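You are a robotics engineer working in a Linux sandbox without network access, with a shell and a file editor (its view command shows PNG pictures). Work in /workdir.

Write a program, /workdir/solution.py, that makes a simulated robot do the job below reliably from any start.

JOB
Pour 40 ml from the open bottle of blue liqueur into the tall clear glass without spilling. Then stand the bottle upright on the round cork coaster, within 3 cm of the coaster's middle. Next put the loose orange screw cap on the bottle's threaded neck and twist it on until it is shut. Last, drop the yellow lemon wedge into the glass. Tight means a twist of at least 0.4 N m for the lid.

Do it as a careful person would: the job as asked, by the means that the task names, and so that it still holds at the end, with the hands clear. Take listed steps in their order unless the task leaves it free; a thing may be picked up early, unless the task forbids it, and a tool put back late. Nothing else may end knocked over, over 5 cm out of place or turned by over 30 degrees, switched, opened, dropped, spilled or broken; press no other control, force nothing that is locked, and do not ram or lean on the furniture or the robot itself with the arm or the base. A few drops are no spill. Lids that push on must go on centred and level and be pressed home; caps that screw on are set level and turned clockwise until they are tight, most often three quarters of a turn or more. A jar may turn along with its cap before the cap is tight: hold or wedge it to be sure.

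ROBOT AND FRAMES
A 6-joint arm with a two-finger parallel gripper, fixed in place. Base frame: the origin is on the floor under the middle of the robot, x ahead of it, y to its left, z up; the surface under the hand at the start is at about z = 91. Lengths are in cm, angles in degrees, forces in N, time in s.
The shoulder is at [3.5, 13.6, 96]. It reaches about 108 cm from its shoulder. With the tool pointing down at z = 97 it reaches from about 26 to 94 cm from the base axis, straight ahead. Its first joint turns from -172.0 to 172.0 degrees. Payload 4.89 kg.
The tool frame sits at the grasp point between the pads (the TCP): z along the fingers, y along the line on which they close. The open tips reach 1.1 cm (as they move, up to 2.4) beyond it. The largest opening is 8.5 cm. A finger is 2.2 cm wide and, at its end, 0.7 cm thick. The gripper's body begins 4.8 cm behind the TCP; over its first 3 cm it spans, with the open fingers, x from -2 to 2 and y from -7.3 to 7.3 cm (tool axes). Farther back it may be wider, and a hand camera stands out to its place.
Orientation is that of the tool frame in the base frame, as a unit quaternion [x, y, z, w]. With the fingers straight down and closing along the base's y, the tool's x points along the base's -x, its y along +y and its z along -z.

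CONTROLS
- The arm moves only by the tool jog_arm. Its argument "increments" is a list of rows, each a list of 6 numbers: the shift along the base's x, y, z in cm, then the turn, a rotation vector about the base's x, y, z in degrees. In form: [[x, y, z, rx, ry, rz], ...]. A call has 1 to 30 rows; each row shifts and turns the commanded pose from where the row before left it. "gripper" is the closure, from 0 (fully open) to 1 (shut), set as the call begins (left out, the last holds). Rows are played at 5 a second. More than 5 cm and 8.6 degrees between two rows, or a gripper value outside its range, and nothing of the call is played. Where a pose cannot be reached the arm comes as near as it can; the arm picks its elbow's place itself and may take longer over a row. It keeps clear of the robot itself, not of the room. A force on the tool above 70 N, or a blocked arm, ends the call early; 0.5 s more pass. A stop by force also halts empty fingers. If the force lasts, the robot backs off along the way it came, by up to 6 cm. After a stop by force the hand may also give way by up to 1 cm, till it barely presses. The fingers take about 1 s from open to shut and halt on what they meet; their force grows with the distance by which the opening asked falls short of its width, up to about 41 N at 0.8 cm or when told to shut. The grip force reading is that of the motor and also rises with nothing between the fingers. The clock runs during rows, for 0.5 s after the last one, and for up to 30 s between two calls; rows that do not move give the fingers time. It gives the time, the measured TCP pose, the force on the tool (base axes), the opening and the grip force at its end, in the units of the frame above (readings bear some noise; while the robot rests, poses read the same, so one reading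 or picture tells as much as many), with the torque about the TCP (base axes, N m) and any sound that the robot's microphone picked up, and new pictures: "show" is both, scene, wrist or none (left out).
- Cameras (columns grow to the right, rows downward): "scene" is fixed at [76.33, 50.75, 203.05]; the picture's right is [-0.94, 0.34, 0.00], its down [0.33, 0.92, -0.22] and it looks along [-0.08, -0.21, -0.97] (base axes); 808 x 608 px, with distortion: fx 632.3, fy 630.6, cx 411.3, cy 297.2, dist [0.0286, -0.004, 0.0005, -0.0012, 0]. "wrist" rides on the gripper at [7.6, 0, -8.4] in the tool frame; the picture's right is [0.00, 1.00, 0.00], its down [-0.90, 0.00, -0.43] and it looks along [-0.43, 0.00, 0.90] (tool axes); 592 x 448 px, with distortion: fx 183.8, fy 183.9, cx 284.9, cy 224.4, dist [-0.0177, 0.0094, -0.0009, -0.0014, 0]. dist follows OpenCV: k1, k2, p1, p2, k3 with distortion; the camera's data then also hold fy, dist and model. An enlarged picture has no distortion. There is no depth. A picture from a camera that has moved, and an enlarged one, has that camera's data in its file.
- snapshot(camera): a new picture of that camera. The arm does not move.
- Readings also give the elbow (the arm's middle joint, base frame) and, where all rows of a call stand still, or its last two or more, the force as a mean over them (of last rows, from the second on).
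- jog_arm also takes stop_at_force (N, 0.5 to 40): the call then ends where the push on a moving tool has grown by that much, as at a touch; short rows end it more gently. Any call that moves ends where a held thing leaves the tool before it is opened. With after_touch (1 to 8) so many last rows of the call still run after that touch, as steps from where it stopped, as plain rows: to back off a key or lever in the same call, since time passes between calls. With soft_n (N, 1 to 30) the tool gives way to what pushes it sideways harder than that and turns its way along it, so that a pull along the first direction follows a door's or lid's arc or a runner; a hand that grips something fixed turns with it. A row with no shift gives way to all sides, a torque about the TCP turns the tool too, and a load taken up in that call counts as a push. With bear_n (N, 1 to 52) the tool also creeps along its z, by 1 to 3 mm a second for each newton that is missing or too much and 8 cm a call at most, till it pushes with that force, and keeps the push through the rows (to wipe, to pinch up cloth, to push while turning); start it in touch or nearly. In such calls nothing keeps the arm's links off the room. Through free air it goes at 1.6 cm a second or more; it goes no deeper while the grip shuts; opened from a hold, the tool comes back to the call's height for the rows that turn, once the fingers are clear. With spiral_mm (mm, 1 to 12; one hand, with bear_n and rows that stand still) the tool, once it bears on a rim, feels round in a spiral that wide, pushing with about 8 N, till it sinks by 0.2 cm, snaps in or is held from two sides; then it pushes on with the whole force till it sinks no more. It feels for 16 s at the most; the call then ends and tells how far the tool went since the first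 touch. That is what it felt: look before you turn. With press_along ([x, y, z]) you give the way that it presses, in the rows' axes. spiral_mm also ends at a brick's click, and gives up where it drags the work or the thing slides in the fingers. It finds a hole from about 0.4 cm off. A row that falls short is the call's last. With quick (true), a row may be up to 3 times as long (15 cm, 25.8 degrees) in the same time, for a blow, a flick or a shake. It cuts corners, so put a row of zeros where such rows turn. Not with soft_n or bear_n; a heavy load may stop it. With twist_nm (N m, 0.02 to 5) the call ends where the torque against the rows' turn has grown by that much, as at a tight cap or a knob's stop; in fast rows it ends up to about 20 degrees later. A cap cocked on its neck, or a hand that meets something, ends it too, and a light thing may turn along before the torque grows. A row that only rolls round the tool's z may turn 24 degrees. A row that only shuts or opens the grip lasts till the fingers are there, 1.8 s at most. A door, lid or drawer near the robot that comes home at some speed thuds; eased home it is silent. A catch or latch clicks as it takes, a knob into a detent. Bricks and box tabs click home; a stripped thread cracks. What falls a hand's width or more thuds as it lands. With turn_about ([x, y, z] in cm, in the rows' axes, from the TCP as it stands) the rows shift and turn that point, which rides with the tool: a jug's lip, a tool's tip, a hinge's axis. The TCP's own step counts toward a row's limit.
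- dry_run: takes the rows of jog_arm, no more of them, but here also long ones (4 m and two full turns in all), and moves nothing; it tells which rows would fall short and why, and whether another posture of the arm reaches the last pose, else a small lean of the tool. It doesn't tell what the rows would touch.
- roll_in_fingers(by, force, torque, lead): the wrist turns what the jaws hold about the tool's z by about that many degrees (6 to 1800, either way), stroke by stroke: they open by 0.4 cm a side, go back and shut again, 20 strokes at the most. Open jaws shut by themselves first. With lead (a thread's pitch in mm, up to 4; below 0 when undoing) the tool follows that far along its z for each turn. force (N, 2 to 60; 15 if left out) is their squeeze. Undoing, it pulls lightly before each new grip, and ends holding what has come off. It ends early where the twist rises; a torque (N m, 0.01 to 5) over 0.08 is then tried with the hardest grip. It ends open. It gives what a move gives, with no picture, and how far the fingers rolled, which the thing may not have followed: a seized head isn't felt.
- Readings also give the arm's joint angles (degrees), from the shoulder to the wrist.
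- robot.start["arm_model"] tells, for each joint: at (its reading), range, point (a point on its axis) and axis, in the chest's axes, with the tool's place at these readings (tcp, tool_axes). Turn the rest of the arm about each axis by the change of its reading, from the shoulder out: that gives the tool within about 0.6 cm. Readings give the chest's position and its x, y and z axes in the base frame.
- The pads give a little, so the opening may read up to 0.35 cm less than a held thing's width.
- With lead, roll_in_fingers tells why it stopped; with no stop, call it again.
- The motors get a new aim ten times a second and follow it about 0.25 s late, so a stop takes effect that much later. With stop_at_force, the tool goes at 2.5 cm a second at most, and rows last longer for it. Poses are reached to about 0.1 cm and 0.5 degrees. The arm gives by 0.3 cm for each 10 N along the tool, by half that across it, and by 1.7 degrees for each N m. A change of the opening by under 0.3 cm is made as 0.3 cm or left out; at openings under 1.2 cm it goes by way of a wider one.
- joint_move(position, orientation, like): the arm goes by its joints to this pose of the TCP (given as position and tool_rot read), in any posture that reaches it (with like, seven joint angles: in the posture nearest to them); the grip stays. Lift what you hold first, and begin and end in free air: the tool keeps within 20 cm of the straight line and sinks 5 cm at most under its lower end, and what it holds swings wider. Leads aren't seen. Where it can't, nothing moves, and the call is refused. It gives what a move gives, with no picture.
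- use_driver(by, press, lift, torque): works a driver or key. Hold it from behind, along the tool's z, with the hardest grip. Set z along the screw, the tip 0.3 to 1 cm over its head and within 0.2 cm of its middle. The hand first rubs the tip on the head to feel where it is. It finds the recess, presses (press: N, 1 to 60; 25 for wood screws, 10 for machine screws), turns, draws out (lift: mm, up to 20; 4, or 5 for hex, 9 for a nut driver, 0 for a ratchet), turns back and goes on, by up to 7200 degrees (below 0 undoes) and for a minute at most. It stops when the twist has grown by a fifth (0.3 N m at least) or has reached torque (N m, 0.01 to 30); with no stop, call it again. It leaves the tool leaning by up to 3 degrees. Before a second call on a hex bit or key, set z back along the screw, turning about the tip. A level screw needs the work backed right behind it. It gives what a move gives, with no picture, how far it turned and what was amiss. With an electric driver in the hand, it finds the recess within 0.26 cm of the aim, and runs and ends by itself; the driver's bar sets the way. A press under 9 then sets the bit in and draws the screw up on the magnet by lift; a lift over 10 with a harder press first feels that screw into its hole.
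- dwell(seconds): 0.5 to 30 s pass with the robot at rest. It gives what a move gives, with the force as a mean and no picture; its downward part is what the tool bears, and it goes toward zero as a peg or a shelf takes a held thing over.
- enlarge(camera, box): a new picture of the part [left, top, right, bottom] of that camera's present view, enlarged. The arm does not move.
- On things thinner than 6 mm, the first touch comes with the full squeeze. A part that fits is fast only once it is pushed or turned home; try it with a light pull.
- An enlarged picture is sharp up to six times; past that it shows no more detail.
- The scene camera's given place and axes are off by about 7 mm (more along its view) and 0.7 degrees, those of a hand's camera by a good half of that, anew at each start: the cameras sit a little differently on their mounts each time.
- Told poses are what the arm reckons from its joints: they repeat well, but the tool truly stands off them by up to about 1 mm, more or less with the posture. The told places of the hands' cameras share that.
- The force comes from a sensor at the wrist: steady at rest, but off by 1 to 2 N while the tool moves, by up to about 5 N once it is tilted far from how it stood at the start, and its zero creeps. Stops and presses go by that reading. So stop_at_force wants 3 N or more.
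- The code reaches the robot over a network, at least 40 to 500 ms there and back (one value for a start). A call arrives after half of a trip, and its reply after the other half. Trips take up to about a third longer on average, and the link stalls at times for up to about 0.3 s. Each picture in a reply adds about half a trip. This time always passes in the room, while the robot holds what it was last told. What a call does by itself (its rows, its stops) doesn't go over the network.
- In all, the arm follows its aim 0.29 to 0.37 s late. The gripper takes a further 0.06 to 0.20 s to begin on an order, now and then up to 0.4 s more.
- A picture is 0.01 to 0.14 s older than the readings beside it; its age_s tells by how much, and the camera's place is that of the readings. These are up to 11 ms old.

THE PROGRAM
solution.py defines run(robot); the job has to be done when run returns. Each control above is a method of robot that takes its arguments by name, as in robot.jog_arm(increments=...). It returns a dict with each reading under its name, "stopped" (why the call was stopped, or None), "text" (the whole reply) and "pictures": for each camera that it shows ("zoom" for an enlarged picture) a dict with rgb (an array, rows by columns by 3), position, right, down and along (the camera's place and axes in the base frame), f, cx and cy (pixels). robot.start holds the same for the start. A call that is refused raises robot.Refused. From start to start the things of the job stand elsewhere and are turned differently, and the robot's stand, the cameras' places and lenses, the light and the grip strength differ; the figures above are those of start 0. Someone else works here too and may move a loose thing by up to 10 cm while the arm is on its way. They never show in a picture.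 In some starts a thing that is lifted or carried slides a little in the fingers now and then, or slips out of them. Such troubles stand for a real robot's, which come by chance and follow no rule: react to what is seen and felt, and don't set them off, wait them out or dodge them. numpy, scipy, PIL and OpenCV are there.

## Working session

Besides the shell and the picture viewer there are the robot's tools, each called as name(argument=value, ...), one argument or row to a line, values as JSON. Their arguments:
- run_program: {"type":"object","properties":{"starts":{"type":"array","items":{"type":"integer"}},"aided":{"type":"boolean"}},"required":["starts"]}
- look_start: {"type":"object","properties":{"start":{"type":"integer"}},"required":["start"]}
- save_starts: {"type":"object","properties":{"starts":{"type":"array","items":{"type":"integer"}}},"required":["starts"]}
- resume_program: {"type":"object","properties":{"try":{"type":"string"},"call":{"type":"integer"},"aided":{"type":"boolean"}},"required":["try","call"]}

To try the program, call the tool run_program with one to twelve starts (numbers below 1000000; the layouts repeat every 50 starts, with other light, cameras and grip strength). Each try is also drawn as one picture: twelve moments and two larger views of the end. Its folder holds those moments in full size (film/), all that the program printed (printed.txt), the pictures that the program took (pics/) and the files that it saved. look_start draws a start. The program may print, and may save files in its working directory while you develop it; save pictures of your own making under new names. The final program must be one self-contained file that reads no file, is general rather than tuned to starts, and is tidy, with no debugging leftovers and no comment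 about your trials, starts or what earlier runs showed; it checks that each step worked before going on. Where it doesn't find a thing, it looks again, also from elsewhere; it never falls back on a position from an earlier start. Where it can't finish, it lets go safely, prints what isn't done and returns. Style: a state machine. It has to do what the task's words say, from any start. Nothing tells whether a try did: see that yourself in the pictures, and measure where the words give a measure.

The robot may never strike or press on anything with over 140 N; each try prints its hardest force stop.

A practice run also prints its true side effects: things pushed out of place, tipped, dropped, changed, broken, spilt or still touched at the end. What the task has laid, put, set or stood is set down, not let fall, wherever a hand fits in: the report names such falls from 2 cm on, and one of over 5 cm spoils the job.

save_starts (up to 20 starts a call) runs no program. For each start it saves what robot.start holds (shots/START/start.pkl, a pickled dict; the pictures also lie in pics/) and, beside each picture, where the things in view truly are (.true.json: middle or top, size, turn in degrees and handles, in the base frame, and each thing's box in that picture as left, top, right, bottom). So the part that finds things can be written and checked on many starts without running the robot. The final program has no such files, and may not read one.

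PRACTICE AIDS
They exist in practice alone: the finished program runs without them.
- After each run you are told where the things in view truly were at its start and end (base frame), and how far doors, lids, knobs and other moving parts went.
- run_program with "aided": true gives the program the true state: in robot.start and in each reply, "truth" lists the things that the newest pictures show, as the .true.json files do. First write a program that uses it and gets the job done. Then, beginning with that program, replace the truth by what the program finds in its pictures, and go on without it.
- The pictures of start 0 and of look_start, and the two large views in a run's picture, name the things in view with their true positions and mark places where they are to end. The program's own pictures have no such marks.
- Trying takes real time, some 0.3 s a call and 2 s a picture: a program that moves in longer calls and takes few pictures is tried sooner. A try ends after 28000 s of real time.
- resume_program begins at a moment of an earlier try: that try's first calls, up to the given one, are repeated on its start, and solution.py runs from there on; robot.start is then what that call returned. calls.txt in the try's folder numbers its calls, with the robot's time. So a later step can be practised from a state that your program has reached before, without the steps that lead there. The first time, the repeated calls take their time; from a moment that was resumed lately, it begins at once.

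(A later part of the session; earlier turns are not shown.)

```bash
cd /workdir; wc -l dev/src/*.py; cat dev/src/a_head.py dev/src/b_room.py
```

```text
  151 dev/src/a_head.py
  377 dev/src/b_room.py
  262 dev/src/c_vision.py
  130 dev/src/d_robot.py
  525 dev/src/e_job.py
 1445 total
"""Pour a measure of liqueur, stand and cap the bottle, and garnish the glass.

The fixed camera finds the things and notices when they are moved. The hand camera, calibrated on
the coaster, gives the places that the fingers go to, and the level in the glass. Lengths are in cm,
angles in degrees, forces in N, torques in N m and volumes in ml.
"""
import itertools
from collections import Counter

import cv2
import numpy as np
from numpy.linalg import norm
from scipy.ndimage import maximum_filter1d
from scipy.optimize import least_squares
from scipy.spatial.transform import Rotation, Slerp

# The job.
MEASURE = 40.0
TIGHT = 0.4

# The things.
COUNTER = 91.0
COASTER_RADIUS, COASTER_HEIGHT = 5.0, 0.6
BOTTLE_RADIUS, BOTTLE_HEIGHT = 3.7, 29.8
MOUTH_RADIUS = 1.27
COLLAR_RADIUS, COLLAR_FOOT, COLLAR_TOP = 1.73, 27.15, 27.5
CAP_RADIUS, CAP_HEIGHT = 1.75, 2.4
CAPPED_HEIGHT = 30.1
RIM_RADIUS, GLASS_HEIGHT = 3.05, 15.0
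BORE_RADIUS, GLASS_FLOOR, MENISCUS = 2.85, 1.2, 0.08
WEDGE_LENGTH, WEDGE_WIDTH, WEDGE_HEIGHT = 4.8, 2.1, 1.8

# The liqueur runs at FLOW * (degrees past the tilt that brings it to the lip) ** 1.5 ml a second.
FLOW, ML_PER_DEGREE = 3.6, 46.0

# The arm and its hand.
BASE = np.array([6.0, 0.0, 96.0])
STAND = [(6.0, 0.0, 8.0, 12.0), (-7.5, -22.0, 8.5, 150.0)]  # its foot and the mast behind it: x, y, radius, height
UPPER_ARM, FOREARM, WRIST_SIDE, WRIST_OUT, HAND = 42.5, 39.2, 13.4, 10.0, 24.2
JOINT_RANGE = np.array([[-167, -92, 4, -63, -166, -172], [167, 109, 161, 270, 166, 172]])
OPEN, FINGER_TIP, FINGER_HALF_WIDTH, PALM = 8.5, 2.35, 1.1, 4.8
# The posture of the wrist is the sign of the fifth joint; a SIDEWAYS hand takes the one with the wrist on top.
OVERHAND, FLIPPED, SIDEWAYS = 1, -1, 0
BOTTLE_GRIPS = (12.0, 0), (16.3, 0), (16.3, 12), (16.3, 22)  # height above the foot, pitch of the fingers

X, Y, UP = np.eye(3)
STILL = [0.0] * 6


class Trouble(Exception):
    """A step could not be carried through."""


# ---------------------------------------------------------------- geometry

def turn(axis, degrees):
    return Rotation.from_rotvec(np.asarray(axis) * degrees, degrees=True).as_matrix()


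def turn_between(first, second):
    """Rotation vector that takes the first axes to the second."""
    return Rotation.from_matrix(second @ np.swapaxes(first, -1, -2)).as_rotvec(degrees=True)


def heading(azimuth):
    return turn(UP, azimuth) @ X


def azimuth_of(vector):
    return np.degrees(np.arctan2(vector[1], vector[0]))


def at(spot, height):
    """The point that high above the counter at a spot."""
    return np.array([spot[0], spot[1], COUNTER + height])


def downward(azimuth, lean=0.0):
    """Fingers down with the camera towards the azimuth; a lean swings the fingers that way."""
    return turn(UP, azimuth) @ turn(Y, -lean) @ np.diag([1.0, -1.0, -1.0])


def level(azimuth):
    """Fingers level and pointing along the azimuth, with the camera on top."""
    return downward(azimuth, 90)


def skeleton(joints):
    """Tool place, tool axes and the points along the arm, for one or many sets of joint angles."""
    swing, shoulder, bend, pitch, yaw, roll = np.radians(np.moveaxis(joints, -1, 0))[..., None]
    ahead = np.cos(swing) * X + np.sin(swing) * Y
    left = np.cross(UP, ahead)

    def tilted(angle):
        return np.sin(angle) * ahead + np.cos(angle) * UP

    elbow = BASE + UPPER_ARM * tilted(shoulder)
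    first = elbow + FOREARM * tilted(shoulder + bend)
    second = first + WRIST_SIDE * left
    back, out = tilted(shoulder + bend - pitch), tilted(shoulder + bend - pitch + np.pi / 2)
    third = second + WRIST_OUT * out
    z, across = np.cos(yaw) * left - np.sin(yaw) * back, np.sin(yaw) * left + np.cos(yaw) * back
    x = np.sin(roll) * across - np.cos(roll) * out
    points = BASE + WRIST_SIDE * left, elbow + WRIST_SIDE * left, elbow, first, second, third
    return third + HAND * z, np.stack([x, np.cross(z, x), z], -1), np.stack(points, -2)


def joints_for(place, axes, posture):
    """Joint angles that reach a pose with the elbow up, or None."""
    wrist = place - HAND * axes[:, 2] - BASE
    if norm(wrist[:2]) < WRIST_SIDE + 3:
        return None
    swing = azimuth_of(wrist) - np.degrees(np.arcsin(WRIST_SIDE / norm(wrist[:2])))
    plane = turn(UP, swing)
    wrist, z = wrist @ plane, axes[:, 2] @ plane
    posture = posture or (FLIPPED if z[0] > 0 else OVERHAND)
    tilt = np.arctan2(-posture * z[0], -posture * z[2])
    out, up = wrist[0] - WRIST_OUT * np.cos(tilt), wrist[2] + WRIST_OUT * np.sin(tilt)
    stretch = (out ** 2 + up ** 2 - UPPER_ARM ** 2 - FOREARM ** 2) / (2 * UPPER_ARM * FOREARM)
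    if abs(stretch) > 1:
        return None
    bend = np.arccos(stretch)
    shoulder = np.arctan2(out, up) - np.arctan2(FOREARM * np.sin(bend), UPPER_ARM + FOREARM * stretch)
    yaw = posture * np.arccos(np.clip(z[1], -1, 1))
    joints = np.r_[swing, np.degrees([shoulder, bend, shoulder + bend - tilt, yaw]), 0.0]
    joints[3] = (joints[3] + 76) % 360 - 76
    joints[5] = azimuth_of(axes[:, 0] @ skeleton(joints)[1])
    return joints if (joints > JOINT_RANGE[0]).all() and (joints < JOINT_RANGE[1]).all() else None


def raised(joints, height, pull):
    """The same turn of the wrist, with the tool at least that high and drawn in by `pull`."""
    place, _, points = skeleton(joints)
    out, _, up = (points[3] - BASE) @ turn(UP, joints[0])
    reach = UPPER_ARM + FOREARM - 1.5
    up = min(up + max(height - place[2], 0), reach - 10)
    out = min(max(out - pull, min(out, 30)), np.sqrt(reach ** 2 - up ** 2))
    stretch = (out ** 2 + up ** 2 - UPPER_ARM ** 2 - FOREARM ** 2) / (2 * UPPER_ARM * FOREARM)
    bend = np.arccos(np.clip(stretch, -1, 1))
    shoulder = np.arctan2(out, up) - np.arctan2(FOREARM * np.sin(bend), UPPER_ARM + FOREARM * stretch)
    shoulder, bend = np.degrees([shoulder, bend])
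    pitch = joints[3] + shoulder + bend - joints[1] - joints[2]
    return np.array([joints[0], shoulder, bend, pitch, joints[4], joints[5]])


def between(corners, step):
    """Joint angles along straight legs through the corners, at most `step` apart."""
    legs = [np.linspace(a, b, int(abs(b - a).max() / step) + 2)[1:] for a, b in zip(corners, corners[1:])]
    return np.vstack([corners[0], *legs])


# ---------------------------------------------------------------- room and planning

def hand_balls(gap, load):
    """Balls (x, y, z, radius) in the tool frame round the hand, with those of the load that it holds."""
    half, tip = gap / 2, np.interp(gap, [3.4, 5, 7.3, OPEN], [FINGER_TIP, 2.15, 1.55, 1.1])
    finger = [(half + 0.3, tip - 1.1, 1.1), (half + 0.6, -1.3, 1.4), (half + 1.2, -3.6, 1.9),
              (4.2 + 0.3 * half, -6.3, 2.1), (3.8, -9.0, 2.6)]
    balls = [(0, side * y, z, radius) for y, z, radius in finger for side in (-1, 1)]
    balls += [(0, 0, -7.6, 2.7), (0, 0, -11.5, 4.3), (0, 0, -15.5, 4.5), (0, 0, -20, 4.8), (0, 0, -26.7, 5.5),
              (8.2, 0, -10, 3.3)]
    return np.array([*balls, *load])


ARM_BALLS = [  # the point of the skeleton, the share of the way from it to the next, and the radius
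    *[(0, share, 6.5) for share in (0.2, 0.4, 0.6, 0.8, 1.0)], (1, -0.15, 7.0), (2, 0, 6.5),
    *[(2, share, 5.3) for share in (0.17, 0.33, 0.5, 0.67, 0.83)],
    *[(3, share, 5.5) for share in (-0.19, 0.15, 0.55)], *[(4, share, 5.5) for share in (-0.25, 0.3, 1.0)]]
ARM_SHARES = np.array([np.eye(6)[point] * (1 - share) + np.eye(6)[point + 1] * share for point, share, _ in ARM_BALLS])
ARM_RADII = np.array(ARM_BALLS)[:, 2]
BIG_LINKS = 11  # the first so many balls lie where the hand could swing into its own arm
SMALL_LOAD = ((-1, 0, 1.2, 1.3), (1, 0, 1.2, 1.3))

POSTS = {  # upright cylinders (radius, height) round each thing
    "bottle": [(4.3, 20.0), (3.2, 22.5), (2.4, 31.0)],
    "glass": [(3.7, GLASS_HEIGHT)],
    "coaster": [(COASTER_RADIUS, COASTER_HEIGHT)],
    "cap": [(CAP_RADIUS, CAP_HEIGHT)],
    "lemon": [(WEDGE_LENGTH / 2, WEDGE_HEIGHT)],
    "lime": [(WEDGE_LENGTH / 2, WEDGE_HEIGHT)],
}


class Room:
    """Where the things stand, and which moves keep clear of them.

    Walls run along the counter's edges, so the rectangle in those directions round everything that
    has stood in the room is free of them. Moves are chosen to stay inside it.
    """

    def __init__(self, eye):
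        self.eye = eye
        self.spots = {}
        self.edges = np.eye(2)
        self.filled = [(*BASE[:2], 25.0)]

    def put(self, name, spot):
        self.spots[name] = np.array(spot[:2], float)
        self.filled.append((*spot[:2], POSTS[name][0][0] + 1.5))

    def balls(self, joints, gap, load):
        place, axes, points = skeleton(np.atleast_2d(joints))
        hand = hand_balls(gap, load)
        centres = place[:, None] + hand[:, :3] @ np.swapaxes(axes, 1, 2)
        return np.concatenate([ARM_SHARES @ points, centres], 1), np.r_[ARM_RADII, hand[:, 3]]

    def note_arm(self, joints, gap):
        centres, radii = self.balls(joints, gap, ())
        self.filled += [(x, y, radius) for (x, y, _), radius in zip(centres[0], radii)]

    def clearance(self, joints, gap, load=(), handled=()):
        """For each set of joint angles: the least gap to a thing, and the reach past the free rectangle."""
        centres, radii = self.balls(joints, gap, load)
        posts = np.array(STAND + [(*spot, *post) for name, spot in self.spots.items() if name not in handled
                                  for post in POSTS[name]])
        beside = norm(centres[:, :, None, :2] - posts[:, :2], axis=-1) - posts[:, 2]
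        above = centres[:, :, None, 2] - COUNTER - posts[:, 3]
        gaps = np.where((beside > 0) & (above > 0), np.hypot(beside, above), np.maximum(beside, above))
        gaps[:, :BIG_LINKS, 0] = np.inf
        gaps = np.minimum(gaps.min(-1), centres[..., 2] - COUNTER) - radii
        own = norm(centres[:, len(ARM_RADII):, None] - centres[:, None, :BIG_LINKS], axis=-1)
        own -= radii[len(ARM_RADII):, None] + radii[:BIG_LINKS]

        filled = np.array(self.filled)
        inside, ours = filled[:, :2] @ self.edges, centres[..., :2] @ self.edges
        low, high = (inside - filled[:, 2:]).min(0), (inside + filled[:, 2:]).max(0)
        past = np.maximum(low - ours, ours - high).max(-1) + radii
        return np.minimum(gaps.min(1), own.min((1, 2))), past.max(1).clip(0)

    def hidden(self, joints, gap, load, point, radius):
        """How deeply the arm stands in the fixed camera's view of a disc."""
        centres, radii = self.balls(joints, gap, load)
        sight = (self.eye - point) / norm(self.eye - point)
        along = np.maximum((centres - point) @ sight, 0)
        return max(0.0, (radii + radius - norm(centres - point - along[..., None] * sight, axis=-1)).max())

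    def cost(self, poses, posture, gap, load=(), handled=(), margin=2.5):
        """How awkward a run of poses is: infinite if one is out of reach or touches something."""
        joints = []
        for pose in poses:
            joints.append(joints_for(*pose, posture))
            if joints[-1] is None:
                return np.inf
        joints = np.array(joints)
        gaps, past = self.clearance(joints, gap, load, handled)
        if gaps.min() < -0.3 or abs(np.diff(joints, axis=0)).max(initial=0) > 100 or np.ptp(np.sign(joints[:, 4])):
            return np.inf
        wrist_in_line = np.maximum(abs(abs(joints[:, 4]) - 90) - 55, 0).max()
        stretched = np.maximum(abs(joints[:, 2] - 85) - 62, 0).max()
        return 3 * np.maximum(margin - gaps, 0).mean() ** 2 + 2 * past.max() + 0.4 * wrist_in_line + 0.3 * stretched

    def aside(self, joints, gap, load, point, radius):
        """Joint angles, not far from these, that leave the fixed camera's view of a disc free."""
        def options():
            for swing, height, pull in itertools.product(range(-60, 61, 10), (40, 50), (0, 15, 30, 45)):
                goal = raised(joints + swing * np.eye(6)[0], COUNTER + height, pull)
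                if (goal > JOINT_RANGE[0]).all() and (goal < JOINT_RANGE[1]).all():
                    gaps, past = self.clearance(goal, gap, load)
                    yield 5 * max(4 - gaps[0], 0) + 2 * past[0] + self.hidden(goal, gap, load, point, radius) \
                        + norm(goal - joints) / 40, goal
        return cheapest(options(), "no place to stand aside")

    def route(self, start, goal, gap, load, upright):
        """Corners of a path in joint space that keeps clear of everything, and the load upright if asked."""
        margin = np.minimum(self.clearance(np.array([start, goal]), gap, load)[0] - 0.2, 3.5)
        ends, (first, _), _ = skeleton(np.array([start, goal]))

        def cost(path):
            joints = between(path, 2.5)
            if (joints < JOINT_RANGE[0] - 3).any() or (joints > JOINT_RANGE[1] + 3).any():
                return np.inf
            gaps, past = self.clearance(joints, gap, load)
            place, axes, _ = skeleton(joints)
            tilt = upright * np.degrees(np.arccos(np.clip(axes[:, 2] @ first[2], -1, 1))).max()
            wanted = np.minimum(margin + 0.25 * norm(place[:, None] - ends, axis=-1), 3.5).min(1)
            if tilt > 30 or (gaps < np.minimum(wanted, 1.0) - 0.5).any():
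                return np.inf
            return norm(np.diff(place, axis=0), axis=1).sum() / 10 + len(joints) / 20 + tilt / 10 \
                + 8 * np.maximum(wanted - gaps, 0).max() + 2 * past.max()

        return cheapest(((cost(path), path) for path in paths_between(start, goal)), "no clear way for the arm")


def paths_between(start, goal):
    """Ways between two sets of joint angles: direct, or raised and drawn in."""
    yield [start, goal]
    for height, pull in itertools.product(COUNTER + np.array([8, 16, 24, 32, 38, 46, 54]), (0, 12, 25)):
        up, over = raised(start, height, pull), raised(goal, height, pull)
        yield from ([start, up, goal], [start, over, goal], [start, up, over, goal])
        for middle in ((up + over) / 2, np.r_[up[:3], over[3] + sum(up[1:3] - over[1:3]), over[4:]],
                       np.r_[over[:3], up[3] + sum(over[1:3] - up[1:3]), up[4:]]):
            yield [start, raised(start, height, 0), middle, raised(goal, height, 0), goal]


def cheapest(options, trouble):
    cost, choice = min(options, key=lambda option: option[0], default=(np.inf, None))
    if not np.isfinite(cost):
        raise Trouble(trouble)
    return choice


def azimuths(spot):
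    """Directions for a level hand at a spot, with a small cost for turning away from the robot's own."""
    return [(abs(off) / 60, azimuth_of(spot - BASE[:2]) + off) for off in range(-96, 113, 8)]


def plan_overview(room, spot):
    """A pose from which the hand camera looks down on a part of the counter."""
    def options():
        outward = azimuth_of(spot - BASE[:2])
        for height, lean in itertools.product((26, 38), (0, 20, 40)):
            axes = downward(outward + 180, -lean)
            pose = at(spot, height) - height * np.tan(np.radians(lean + 10)) * heading(outward), axes
            yield room.cost([pose], OVERHAND, OPEN, margin=6) + lean / 10 + height / 10, pose
    return cheapest(options(), "no place to look from")


def plan_calibration(room):
    """Two heights over the coaster, and at each two turns of the hand half a circle apart."""
    def options():
        spot = room.spots["coaster"]
        inward = np.r_[BASE[:2] - spot, 0] / norm(BASE[:2] - spot)
        for azimuth, (low, high), shift in itertools.product(
                azimuth_of(inward) + np.arange(-15, 166, 30), ((7, 21), (11, 24), (18, 33)), range(0, 360, 60)):
            aside = heading(shift)
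            places = at(spot, high) + 6 * aside + 0.2 * high * inward, at(spot, low) + 0.2 * low * (aside + inward)
            poses = [(place, downward(azimuth - roll)) for roll in range(0, 181, 30) for place in places]
            yield room.cost(poses, OVERHAND, OPEN, margin=5) + low / 3, (places, azimuth)
    return cheapest(options(), "no room to look at the coaster")


class Grip:
    """How the hand holds the bottle: so high above its foot, with the fingers pitched down so far.

    The bottle's own axes have their origin at the grip, x towards the mouth and y the same as the tool's.
    """

    def __init__(self, height, pitch):
        self.height, self.pitch = height, pitch

    def tool(self, axes):
        """The tool's axes for the given axes of the bottle."""
        return axes @ turn(Y, -self.pitch)

    def load(self):
        balls = [(x, 0, 0, 3.9) for x in (3.9, 7, 10, 13, 16, 18.5)] + [(x, 0, 0, 1.8) for x in (24, 26.2, 28.4)]
        balls += [(1, y, z, 1.2) for y, z in ((2.8, 0), (-2.8, 0), (0, 2.8), (0, -2.8))]
        return [(*turn(Y, self.pitch) @ (x - self.height, y, z), radius) for x, y, z, radius in balls]

    def pose(self, spot, azimuth, base, short=0.0):
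        """The hand at a bottle whose foot is `base` above the counter, or so far short of it."""
        return at(spot, base + self.height) - short * heading(azimuth), self.tool(level(azimuth))

    def approach(self, spot, azimuth, base):
        """The poses from which the hand camera sees the collar, short of the bottle, and round it."""
        return [self.pose(spot, azimuth, base + 29 - self.height, 7.5), self.pose(spot, azimuth, base, 7.5),
                self.pose(spot, azimuth, base)]


def hold_options(room, spot, base, grip):
    """Costs and azimuths for the hand round a bottle at a spot."""
    for extra, azimuth in azimuths(spot):
        lifted = [grip.pose(spot, azimuth, base + rise) for rise in (3, 6)]
        yield extra + room.cost(grip.approach(spot, azimuth, base), SIDEWAYS, OPEN, (), ["bottle"]) \
            + room.cost(lifted, SIDEWAYS, 7.3, grip.load(), ["bottle"]), azimuth


def plan_bottle_grip(room, base):
    """The grip and the azimuth to take the bottle with, such that it can also be stood on the coaster."""
    def options():
        for rank, (height, pitch) in enumerate(BOTTLE_GRIPS):
            grip = Grip(height, pitch)
            taking, azimuth = min(hold_options(room, room.spots["bottle"], base, grip))
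            standing, _ = min(hold_options(room, plan_stand(room), COASTER_HEIGHT, grip))
            yield 2.5 * rank + taking + min(standing, 1000), (grip, azimuth)
    return cheapest(options(), "no way to have the hand round the bottle")


class Pour:
    """Poses that tip the held bottle sideways over the glass; it begins to run at about the tilt `flowing`."""

    BACK = 16.0

    def __init__(self, glass, grip, azimuth, side, flowing):
        self.glass, self.grip, self.azimuth, self.side, self.flowing = glass, grip, azimuth, side, flowing

    def axes(self, tilt):
        return level(self.azimuth) @ turn(UP, self.side * tilt)

    def pose(self, tilt, back=0.0):
        """The pose at a tilt, drawn so far back from the glass."""
        lip = (BOTTLE_HEIGHT - self.grip.height) * X + self.side * MOUTH_RADIUS * Y
        target = at(self.glass, GLASS_HEIGHT + 2.0) - 0.6 * self.side * level(self.azimuth)[:, 1]
        place = target - self.axes(max(tilt, self.flowing)) @ lip - back * heading(self.azimuth)
        lowest = self.grip.height * np.cos(np.radians(tilt)) + BOTTLE_RADIUS * np.sin(np.radians(tilt))
        place[2] = max(place[2], COUNTER + lowest + 4.0)
        return place, self.grip.tool(self.axes(tilt))

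    def ready(self, back=0.0):
        """Tipped, but well short of running. Drawn back by BACK, the hand camera sees the level."""
        return self.pose(self.flowing - 22, back)


def plan_pour(room, grip, flowing):
    def options():
        glass = room.spots["glass"]
        for (extra, azimuth), side in itertools.product(azimuths(glass), (1, -1)):
            pour = Pour(glass, grip, azimuth, side, flowing)
            poses = [pour.pose(0, Pour.BACK), pour.pose(30, Pour.BACK), pour.ready(Pour.BACK),
                     pour.ready(Pour.BACK / 2), pour.ready(), pour.pose(flowing + 5)]
            cost = room.cost(poses, SIDEWAYS, 7.3, grip.load(), ["glass"])
            if np.isfinite(cost):
                joints = joints_for(*poses[4], SIDEWAYS)
                yield extra + cost + room.hidden(joints, 7.3, (), at(glass, GLASS_HEIGHT + 2), 4.0), pour
    return cheapest(options(), "no way to tip the bottle over the glass")


def outflow(past, seconds):
    """The volume that runs out of the bottle in that time when it is tilted so far past the lip."""
    past = np.maximum(past, 1e-6)
    return ML_PER_DEGREE * (past - (past ** -0.5 + FLOW * seconds / (2 * ML_PER_DEGREE)) ** -2)


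def fit_brim(doses, guess):
    """The tilt at which the unpoured liqueur reached the lip, from doses (tilt, seconds, volume before, after)."""
    brims = guess + np.arange(-3, 8, 0.02)
    misfit = 0.2 * (brims - guess) ** 2
    for tilt, seconds, before, after in doses:
        misfit += (outflow(tilt - brims - before / ML_PER_DEGREE, seconds) - after + before) ** 2
    return brims[misfit.argmin()]


def palm_pose(spot, azimuth, above=0.0):
    """The open hand with its palm on the cap of the bottle that stands on the coaster."""
    return at(spot, COASTER_HEIGHT + CAPPED_HEIGHT - PALM + above), downward(azimuth)


def plan_palm(room):
    """The azimuth that leaves most room to turn clockwise, and the hand's joint angles clear above the cap."""
    def options():
        spot = room.spots["bottle"]
        across = heading(azimuth_of(spot - BASE[:2]) - 90)
        for azimuth, lean in itertools.product(range(0, 360, 10), (0, 10, 20, 30)):
            place, axes = palm_pose(spot, azimuth, 7.5)
            low = joints_for(*palm_pose(spot, azimuth, 0.6), OVERHAND)
            high = joints_for(place, turn(across, lean) @ axes, OVERHAND)
            if low is not None and high is not None and high[2] > 12 and abs(high[5] - low[5]) < 30:
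                yield low[5] + 3 * lean, (azimuth, high)
    return cheapest(options(), "the palm does not reach the cap")


def plan_stand(room):
    """The coaster's middle, or as little nearer to the robot as lets the palm reach the cap."""
    middle = room.spots["coaster"]
    inward = (BASE[:2] - middle) / norm(BASE[:2] - middle)
    for shift in np.arange(0, 2.5, 0.2):
        spot = middle + shift * inward
        joints = joints_for(*palm_pose(spot, azimuth_of(inward), 0.5), OVERHAND)
        if joints is not None and joints[2] > 14:
            break
    return spot


def plan_screwing(room, lean):
    """For fingers that lean so on the cap: the cost, the azimuth to begin at and how far one stroke turns."""
    spot = room.spots["bottle"]
    grip = at(spot, COASTER_HEIGHT + BOTTLE_HEIGHT + 1.0)
    options = [(np.inf, 0, 0)]
    for azimuth in azimuth_of(BASE[:2] - spot) + np.arange(-40, 181, 10):
        cost = room.cost([(grip + 3.5 * UP, downward(azimuth, lean))], OVERHAND, 3.5, SMALL_LOAD, ["bottle"])
        stroke = 0
        while stroke < 320 and np.isfinite(cost):
            poses = [(grip, downward(azimuth - angle, lean)) for angle in (stroke, stroke + 20)]
            if room.cost(poses, OVERHAND, 5.0, (), ["bottle"]) > cost + 12:
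                break
            stroke += 20
        if stroke >= 60:
            options.append((cost + abs(lean) / 2 + (320 - stroke) / 25, azimuth, stroke))
    return min(options)


def pinch_poses(spot, axes, gap, floor):
    """A pose from which the hand camera sees a low thing, and the pinch with the pads' lowest corner at `floor`."""
    corner = FINGER_TIP * -axes[2, 2] + FINGER_HALF_WIDTH * abs(axes[2, 0]) + (gap / 2 + 0.7) * abs(axes[2, 1])
    place = at(spot, 0) - (FINGER_TIP - 0.9) * axes[:, 2]
    place[2] = COUNTER + floor + corner
    return [(place + 2.5 * UP - 3.5 * axes[:, 2], axes), (place, axes)]


def plan_cap_grip(room):
    """The posture, azimuth and lean of a grip on the cap with which it can also be screwed on."""
    def options():
        spot = room.spots["cap"]
        for lean in (0, -10, 10, -20, 20, -30, 30):
            screwing = plan_screwing(room, lean)[0]
            for off, posture in itertools.product(range(-160, 161, 20), (OVERHAND, FLIPPED)):
                azimuth = azimuth_of(BASE[:2] - spot) + off
                poses = pinch_poses(spot, downward(azimuth, lean), 5.5, 0.5)
                yield screwing + room.cost(poses, posture, 5.5, (), ["cap"]) + abs(off) / 200 - posture, \
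                    (posture, azimuth, lean)
    return cheapest(options(), "no way to take the cap")


def plan_lemon_grip(room, lengthwise):
    """The posture and axes for a pinch across the wedge."""
    def options():
        for posture, skew, back, lean, bank in itertools.product(
                (OVERHAND, FLIPPED), (0, -12, 12), (0, 180), range(-56, 57, 14), (0, -8, 8, -16, 16)):
            axes = downward(lengthwise + back + skew, lean) @ turn(X, bank)
            poses = pinch_poses(room.spots["lemon"], axes, 4.5, 0.2)
            yield room.cost(poses, posture, 4.5, (), ["lemon"]) + abs(skew) / 3 + abs(lean) / 8 + abs(bank) / 2 \
                - posture, (posture, axes)
    return cheapest(options(), "no way to take the lemon wedge")


def plan_drop(room, middle, lengthwise):
    """A pose that holds the wedge over the glass, end down if it can; the wedge is given in the tool frame."""
    def options():
        glass = room.spots["glass"]
        for posture, off, lean in itertools.product((OVERHAND, FLIPPED), range(-170, 181, 10), range(-80, 81, 10)):
            axes = downward(azimuth_of(glass - BASE[:2]) + off, lean)
            slope = np.degrees(np.arcsin(min(abs(axes[2] @ lengthwise), 1)))
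            place = at(glass, GLASS_HEIGHT + 1.8 + slope / 90) - axes @ middle
            yield room.cost([(place, axes), (place + 5 * UP, axes)], posture, 4.5) \
                + max(70 - slope, 0) / 5 + abs(lean) / 40 - posture, (posture, place, axes)
    return cheapest(options(), "no way to hold the wedge over the glass")
```

```bash
cd /workdir; cat dev/src/c_vision.py
```

```text
# ---------------------------------------------------------------- pictures

class View:
    """A picture with its camera; `mount` (shift, turn) corrects the camera's told pose."""

    def __init__(self, picture, mount):
        self.rgb = picture["rgb"].astype(np.float32)
        self.told_place = np.array(picture["position"], float)
        self.told_axes = np.column_stack([picture[axis] for axis in ("right", "down", "along")])
        self.focal = np.array([picture["f"], picture.get("fy") or picture["f"]])
        self.middle = np.array([picture["cx"], picture["cy"]])
        self.size = np.array(self.rgb.shape[1::-1])
        self.lens = np.zeros(5) if picture.get("dist") is None else np.array(picture["dist"], float)
        self.place, self.axes = self.mounted(mount)

    def mounted(self, mount):
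        return self.told_place + self.told_axes @ mount[:3], self.told_axes @ turn(mount[3:], 1)

    def rays(self, points):
        """The points in the camera's own axes."""
        return (np.asarray(points, float) - self.place) @ self.axes

    def landing(self, rays, heights, mount):
        """Where rays would meet their heights if the camera were mounted otherwise."""
        place, axes = self.mounted(mount)
        rays = rays @ axes.T
        return place[:2] + rays[..., :2] * ((heights - place[2]) / rays[..., 2])[..., None]

    def pixels(self, points):
        rays = self.rays(points)
        x, y = np.moveaxis(rays[..., :2] / np.maximum(rays[..., 2:], 0.01), -1, 0).clip(-2, 2)
        k1, k2, p1, p2, k3 = self.lens
        r2 = x * x + y * y
        gain = 1 + r2 * (k1 + r2 * (k2 + r2 * k3))
        return self.middle + self.focal * np.stack([x * gain + 2 * p1 * x * y + p2 * (r2 + 2 * x * x),
                                                    y * gain + 2 * p2 * x * y + p1 * (r2 + 2 * y * y)], -1)

    def shows(self, points):
        pixels = self.pixels(points)
        return ((pixels >= 0) & (pixels <= self.size - 1)).all(-1)

    def colours(self, grid):
        """The picture resampled at a grid of points in space."""
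        pixels = self.pixels(grid).astype(np.float32)
        pitch = np.median(norm(np.diff(pixels, axis=1), axis=-1))
        source = blur(self.rgb, min(0.45 * pitch, 6)) if pitch > 1.5 else self.rgb
        return cv2.remap(source, pixels, None, cv2.INTER_LINEAR, borderMode=cv2.BORDER_REPLICATE)


def level_grid(spot, half, step, height):
    span = np.arange(-half, half + step / 2, step)
    x, y = np.meshgrid(spot[0] + span, spot[1] + span)
    return np.dstack([x, y, np.full_like(x, COUNTER + height)])


def blur(image, sigma):
    return cv2.GaussianBlur(image, (0, 0), sigma)


def lightness(colours):
    return np.log(colours.mean(-1) + 15)


def tints(colours):
    """Red against blue, and green against red, each as a share of the brightness."""
    red, green, blue = np.moveaxis(colours, -1, 0)
    total = red + green + blue + 40
    return (red - blue) / total, (green - red) / total


def shifted(image, right, down):
    move = np.float32([[1, 0, right], [0, 1, down]])
    return cv2.warpAffine(image, move, image.shape[::-1], flags=cv2.INTER_LINEAR | cv2.WARP_INVERSE_MAP,
                          borderMode=cv2.BORDER_REPLICATE)


def ring_score(image, radius, width, full, count):
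    """For each pixel, how much of the circle round it is a thin ridge `full` high (0 to 1)."""
    score = np.zeros_like(image)
    for angle in np.arange(count) * 2 * np.pi / count:
        c, s = np.cos(angle), np.sin(angle)
        ridge = image - np.maximum(shifted(image, width * c, width * s), shifted(image, -width * c, -width * s))
        score += shifted(np.clip(ridge / full, 0, 1), radius * c, radius * s)
    return score / count


def summit(grid, score, least):
    """The middle of the highest peak of a score, or None if it is too low."""
    top = grid[np.unravel_index(score.argmax(), score.shape)]
    weights = np.maximum(score - 0.8 * score.max(), 0) * (norm(grid - top, axis=-1) < 0.6)
    return np.tensordot(weights, grid[..., :2], 2) / weights.sum() if score.max() >= least else None


def find_bottle(view, spot, half, base=0.0):
    """A dark mouth over an orange collar over blue liquid."""
    step = 0.16 if half > 8 else 0.08
    grid = level_grid(spot, half, step, base + BOTTLE_HEIGHT)
    mouth = ring_score(-blur(lightness(view.colours(grid)), 0.06 / step), MOUTH_RADIUS / step, 0.4 / step, 0.1, 16)
    warm = tints(view.colours(grid - (BOTTLE_HEIGHT - COLLAR_TOP + 0.2) * UP))[0]
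    collar = ring_score(blur(warm, 0.11 / step), 1.6 / step, 0.7 / step, 0.05, 16)
    warm = tints(view.colours(grid - 16 * UP))[0]
    blue = blur(np.clip((cv2.blur(warm, (int(20 / step),) * 2) - warm) / 0.05, 0, 1), 1.5 / step)
    return summit(grid, np.cbrt(mouth * collar * blue) * view.shows(grid), 0.5)


def find_glass(view, spot, half, empty):
    """A thin dark ring at the height of the rim; an empty glass is hardly darker than the counter."""
    step = 0.14 if half > 8 else 0.07
    grid = level_grid(spot, half, step, GLASS_HEIGHT)
    light = blur(lightness(view.colours(grid)), 0.09 / step)
    score = ring_score(-light, RIM_RADIUS / step, 0.45 / step, 0.06, 28) * view.shows(grid)
    if empty:
        shade = cv2.blur(light, (int(12 / step),) * 2) - blur(light, 1.2 / step)
        score *= np.clip(1.8 - shade / 0.15, 0, 1)
    return summit(grid, score, 0.55 if half > 1 else 0.45)


def find_low_things(view, spot, half, height, covered):
    """Coaster, cap and wedges by colour and size: {name: (spot, azimuth of its length)}.

    What lies behind the upright cylinders (spot, radius, height) in `covered` is left out.
    """
    step = 0.2 if half > 8 else 0.08
    grid = level_grid(spot, half, step, height)
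    warm, leaf = (tint - np.median(tint) for tint in tints(view.colours(grid)))
    yellow = blur(warm + leaf / 2, 0.12 / step) * view.shows(grid)
    rays = grid - view.place
    for axis, radius, tall in covered:
        share = ((axis - view.place[:2]) * rays[..., :2]).sum(-1) / (rays[..., :2] ** 2 + 1e-6).sum(-1)
        top = max((COUNTER + tall - view.place[2]) / rays[0, 0, 2], 0)
        nearest = view.place[:2] + share.clip(top, 1)[..., None] * rays[..., :2]
        yellow[norm(nearest - axis, axis=-1) < radius] = 0
    count, labels, stats, _ = cv2.connectedComponentsWithStats((yellow > 0.05).astype(np.uint8))
    found = {}
    for label in range(1, count):
        if stats[label, cv2.CC_STAT_AREA] * step ** 2 < 3:
            continue
        blob = labels == label
        strength = np.percentile(yellow[blob], 80)
        blob &= yellow > strength / 2
        points = grid[blob][:, :2]
        spreads, directions = np.linalg.eigh(np.cov(points.T))
        width, length = 4 * np.sqrt(np.maximum(spreads, 0))
        hue = np.median(leaf[blob] / np.maximum(warm[blob], 0.01))
        misfits = {
            "coaster": [(width - 9.7) / 1.5, (length - 9.8) / 1.2, (hue + 0.45) / 0.25],
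            "cap": [(width - 3.35) / 0.7, (length - 3.9) / 1.4, (hue + 0.45) / 0.25],
            "lemon": [(width - 2.1) / 0.9, (length - 4.3) / 0.9, (hue + 0.16) / 0.2],
            "lime": [(width - 2.2) / 1.0, (length - 4.3) / 1.0, (hue - 0.45) / 0.35],
        }
        name = min(misfits, key=lambda key: norm(misfits[key]))
        misfit = norm(misfits[name]) + max(0.09 - strength, 0) * 40
        rank = misfit + norm(points.mean(0) - spot) / half
        if misfit < 1.5 and rank < found.get(name, [np.inf])[0]:
            found[name] = rank, points.mean(0), azimuth_of(directions[:, 1])
    return {name: (spot, lengthwise) for name, (_, spot, lengthwise) in found.items()}


def counter_edges(view, spots):
    """The two directions of the counter's edges, from the straight lines round the things."""
    grid = level_grid(np.mean(spots, 0), 55, 0.3, 0)
    light = blur(lightness(view.colours(grid)), 1.0)
    slope = cv2.Scharr(light, cv2.CV_32F, 1, 0) + 1j * cv2.Scharr(light, cv2.CV_32F, 0, 1)
    weights = np.minimum(abs(slope), 1.0) ** 2 * cv2.erode(view.shows(grid).astype(np.uint8), np.ones((9, 9)))
    angles = np.degrees(np.angle(slope)) % 90
    votes = np.bincount(np.round(angles).astype(int).ravel() % 90, weights.ravel(), 90)
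    return turn(UP, np.argmax(sum(np.roll(votes, k) for k in range(-2, 3))))[:2, :2]


def outline(view, spot, radius, foot, top, reach):
    """Points on the outline of an upright orange cylinder, each at the height of the edge that forms it."""
    angles = np.radians(np.arange(0, 360, 4))
    outward = np.column_stack([np.cos(angles), np.sin(angles), 0 * angles])
    rim = at(spot, 0) + radius * outward
    facing = ((view.place - rim) * outward).sum(1) > 0
    rim[:, 2] += np.where(facing, foot, top)
    offsets = np.linspace(-reach, reach, 61)
    scans = rim[:, None] + offsets[:, None] * outward[:, None]
    colours = cv2.GaussianBlur(view.colours(scans), (0, 1), 1.2)
    warm = tints(colours)[0]
    drop = warm[:, :-6] - warm[:, 6:]
    rows = np.arange(len(angles))
    near = abs(np.arange(drop.shape[1]) - drop.argmax(1)[:, None]) <= 4
    weights = np.maximum(drop, 0) * near + 1e-9
    edge = (weights * offsets[3:-3]).sum(1) / weights.sum(1)
    good = (drop[rows, drop.argmax(1)] > 0.035) & view.shows(scans).all(1)
    return (rim + edge[:, None] * outward)[good]


def fit_round(view, spot, radius, foot, top, reaches):
    """The axis of an upright orange cylinder near a spot and the points of its outline; None if it isn't there."""
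    for reach in reaches:
        points = outline(view, spot, radius, foot, top, reach)
        if len(points) < 20:
            return None, points
        fit = least_squares(lambda centre: norm(points[:, :2] - centre, axis=1) - radius, spot, loss="cauchy",
                            f_scale=reach / 8)
        spot = fit.x
    return spot if (abs(fit.fun) < reach / 4).sum() >= 22 else None, points


def find_collar(view, middle, axes, shifts):
    """The one among the shifts that lays a ring, square to axes[:, 0], on the bottle's orange collar; or None."""
    warm = blur(tints(view.rgb)[0], 1.0)
    angles = np.radians(np.arange(0, 360, 10))
    ring = np.column_stack([0 * angles, np.cos(angles), np.sin(angles)]) @ axes.T
    points = middle + shifts.reshape(-1, 1, 3) + (COLLAR_RADIUS - 0.13) * ring
    width = int(0.8 * view.focal[0] / norm(middle - view.place)) | 1
    thin = cv2.morphologyEx(warm, cv2.MORPH_TOPHAT, cv2.getStructuringElement(cv2.MORPH_ELLIPSE, (width, width)))
    score = cv2.remap(np.clip(thin / 0.15, 0, 1), view.pixels(points).astype(np.float32), None, cv2.INTER_LINEAR).mean(1)
    weights = np.maximum(score - 0.92 * score.max(), 0)
    return weights @ shifts.reshape(-1, 3) / weights.sum() if score.max() > 0.5 else None


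def find_neck(view, spot, base):
    """The axis of the standing bottle, to a millimetre, from a close-up of its collar; or None."""
    shifts = level_grid((0, 0), 3.0, 0.1, -COUNTER)
    shift = find_collar(view, at(spot, base + (COLLAR_FOOT + COLLAR_TOP) / 2), level(0), shifts)
    if shift is None:
        return None
    return fit_round(view, spot + shift[:2], COLLAR_RADIUS, base + COLLAR_FOOT, base + COLLAR_TOP, (0.4, 0.3))[0]


def gauge(view, spot):
    """The volume in the glass, from the blue that begins at its floor and ends at the edges of the surface."""
    heights = np.arange(0.2, 5.6, 0.02)

    def rises(side):
        wall = np.array([heading(azimuth_of(side * (view.place[:2] - spot)) + off) for off in range(-35, 36)])
        logs = np.log(blur(view.colours(at(spot, 0) + BORE_RADIUS * wall + heights[:, None, None] * UP), 1.0) + 8)
        rise = np.pad(np.median(logs[8:] - logs[:-8], 1), ((4, 4), (0, 0)))
        return rise[:, 2] - rise[:, 0], rise.mean(1)

    (blue, light), (far_blue, _) = rises(1), rises(-1)
    floor = np.clip(blue, 0, 0.12) * (abs(heights - GLASS_FLOOR) < 0.6)
    far = maximum_filter1d(np.clip(-far_blue, 0, 0.2), 9)
    surface = far + np.clip(-light, 0, 0.2)
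    scores = (floor[:, None] + surface) * (heights > heights[:, None] + 0.1)
    low, high = np.unravel_index(scores.argmax(), scores.shape)
    dbg("gauge %.2f %.2f floor %.3f far %.3f light %.3f" % (heights[low], heights[high], floor[low], far[high], light[high]))
    if far[high] < 0.03:
        return 0.0
    return np.pi * BORE_RADIUS ** 2 * (heights[high] - heights[low] - MENISCUS)


def holds_wedge(view, spot):
    """Whether a yellow patch lies in the blue at the bottom of the glass."""
    grid = level_grid(spot, 6, 0.08, 2.8)
    yellow = blur(sum(tint - np.median(tint) for tint in tints(view.colours(grid))), 5)
    dbg("yellow", yellow[norm(grid[..., :2] - spot, axis=-1) < 2.6].max())
    return yellow[norm(grid[..., :2] - spot, axis=-1) < 2.6].max() > 0.025


def cap_edges(view, foot):
    """How far the near and the far edge of the held cap's outline stand out from where they should be."""
    points = outline(view, foot[:2], CAP_RADIUS, foot[2] - COUNTER, foot[2] - COUNTER + CAP_HEIGHT, 0.7)
    outward, toward = (points - foot)[:, :2], (view.place - foot)[:2]
    facing = outward @ toward / norm(outward, axis=1) / norm(toward)
    arcs = [norm(outward[side * facing > 0.75], axis=1) - CAP_RADIUS for side in (1, -1)]
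    return np.array([np.median(arc) if len(arc) > 5 else np.inf for arc in arcs])
```

```bash
cd /workdir; cat dev/src/d_robot.py
```

```text
# ---------------------------------------------------------------- arm and cameras

class Arm:
    """The robot's moves, and its newest readings."""

    def __init__(self, robot):
        self.robot = robot
        self.note(robot.start)

    def note(self, reply):
        self.time, self.stopped, self.gap = reply["time"], bool(reply["stopped"]), reply["finger_gap"]
        self.place = np.array(reply["position"], float)
        self.axes = Rotation.from_quat(reply["tool_rot"]).as_matrix()
        self.joints = np.delete(np.array(reply["joint angles"], float), 2)
        self.force = np.array(reply.get("mean force", reply["ft_force"]), float)
        self.torque = np.array(reply["wrist_torque"], float)

    def jog(self, rows, **options):
        self.note(self.robot.jog_arm(increments=np.asarray(rows, float).tolist(), **options))

    def rest(self, seconds):
        self.note(self.robot.dwell(seconds=seconds))

    def open_to(self, gap):
        self.jog([STILL] * 3, gripper=float(1 - gap / OPEN))

    def glide(self, places, axes, speed, **options):
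        """Pass through poses, easing in and out, at `speed` cm a row; an unasked stop is trouble."""
        places = np.vstack([self.place, places])
        turns = Rotation.from_matrix([self.axes, *axes])
        angles = np.degrees((turns[1:] * turns[:-1].inv()).magnitude())
        marks = np.r_[0, np.cumsum(np.maximum(norm(np.diff(places, axis=0), axis=1), angles / 1.75) / speed + 1e-6)]
        ends = np.linspace(0, marks[-1], int(marks[-1] / 26) + 2)
        for first, last in zip(ends, ends[1:]):
            count = int(last - first) + 4
            pace = np.minimum(np.minimum(np.arange(count) + 1, count - np.arange(count)), 4)
            stops = np.minimum(first + (last - first) * np.cumsum(pace) / pace.sum(), marks[-1])
            way = np.column_stack([np.interp(stops, marks, column) for column in places.T])
            turning = np.array([self.axes, *Slerp(marks, turns)(stops).as_matrix()])
            self.jog(np.hstack([np.diff(way, axis=0, prepend=[self.place]), turn_between(turning[:-1], turning[1:])]),
                     **options)
            if self.stopped and options:
                return
            if self.stopped or norm(self.place - way[-1]) > 1.5:
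                raise Trouble("the arm was held up")

    def line(self, place, axes=None, speed=3.0, **options):
        self.glide([place], [self.axes if axes is None else axes], speed, **options)

    def settle(self, place, axes):
        """Go straight to a pose and take out what is left of the miss."""
        self.line(place, axes)
        if norm(place - self.place) > 0.08 or norm(turn_between(self.axes, axes)) > 0.4:
            self.line(place, axes)

    def unload(self):
        """Take back what the arm has given under a push from below."""
        for _ in range(3):
            if self.force[2] > 4:
                self.jog([[0, 0, self.force[2] * 0.05 / 5, 0, 0, 0]] * 5)

    def touch(self, shift, force, speed=0.4):
        """Move until something is touched; tells whether it was."""
        self.line(self.place + shift, speed=speed, stop_at_force=force)
        return self.stopped

    def follow(self, corners, speed):
        """Follow a path in joint space. Where the wrist changes its posture, the joints are driven directly."""
        path = between(corners, 2.0)
        while len(path):
            posture = np.sign(self.joints[4])
            across = np.flatnonzero(path[:, 4] * posture < 0)
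            if not len(across):
                return self.glide(*skeleton(path)[:2], speed)
            plain = np.flatnonzero(abs(path[:, 4]) > 12)
            before, after = plain[plain < across[0]].max(initial=0), plain[plain >= across[0]].min(initial=len(path) - 1)
            self.glide(*skeleton(path[:before + 1])[:2], speed)
            place, axes, _ = skeleton(path[after])
            self.note(self.robot.joint_move(position=place.tolist(),
                                            orientation=Rotation.from_matrix(axes).as_quat().tolist(),
                                            like=np.insert(path[after], 2, 0).tolist()))
            if self.stopped or abs(self.joints - path[after]).max() > 10:
                raise Trouble("the wrist did not change its posture")
            path = path[after + 1:]


class Camera:
    """One of the two cameras, with the correction of its mount."""

    def __init__(self, arm, name):
        self.arm, self.name, self.mount = arm, name, np.zeros(6)
        self.first = View(arm.robot.start["pictures"][name], self.mount)
        self.first_tool = arm.place, arm.axes

    def snapshot(self):
        return View(self.arm.robot.snapshot(camera=self.name)["pictures"][self.name], self.mount)

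    def close_up(self, point, radius):
        """An enlarged picture round a point."""
        if self.name == "wrist":
            point = self.first_tool[0] + self.first_tool[1] @ ((point - self.arm.place) @ self.arm.axes)
        ball = self.first.pixels(point + radius * np.vstack([np.eye(3), -np.eye(3)]))
        size = self.first.size
        half = size * np.clip((np.ptp(ball, axis=0) / size).max() * 0.55, 1 / 12, 1 / 2)
        middle = np.clip(self.first.pixels(point), half, size - half)
        box = np.r_[middle - half, middle + half].round().tolist()
        return View(self.arm.robot.enlarge(camera=self.name, box=box)["pictures"]["zoom"], self.mount)


def fit_hand_mount(sightings, spot):
    """The mount that brings the coaster's outlines, seen in pairs from opposite sides, onto one circle a pair."""
    def misses(values):
        mount, centres = values[:6], values[6:].reshape(-1, 2)
        errors = [mount / (0.3, 0.3, 0.7, 0.35, 0.35, 0.35), (centres[0] - centres[1]) / 0.05]
        for view, points, pair in sightings:
            landed = view.landing(view.rays(points), points[:, 2], mount)
            errors.append((norm(landed - centres[pair], axis=1) - COASTER_RADIUS) / 0.05)
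        return np.concatenate(errors)

    fit = least_squares(misses, np.r_[np.zeros(6), spot, spot], loss="soft_l1")
    return fit.x[:6], fit.x[6:8], 0.05 * np.median(abs(fit.fun))


def fit_scene_mount(view, seen, true):
    """The least correction of the fixed camera's mount that puts a point where it truly is."""
    def misses(mount):
        return np.r_[mount / np.repeat([0.7, 0.7], 3), (view.landing(view.rays(seen), seen[2], mount) - true) / 0.05]
    return least_squares(misses, np.zeros(6)).x
```

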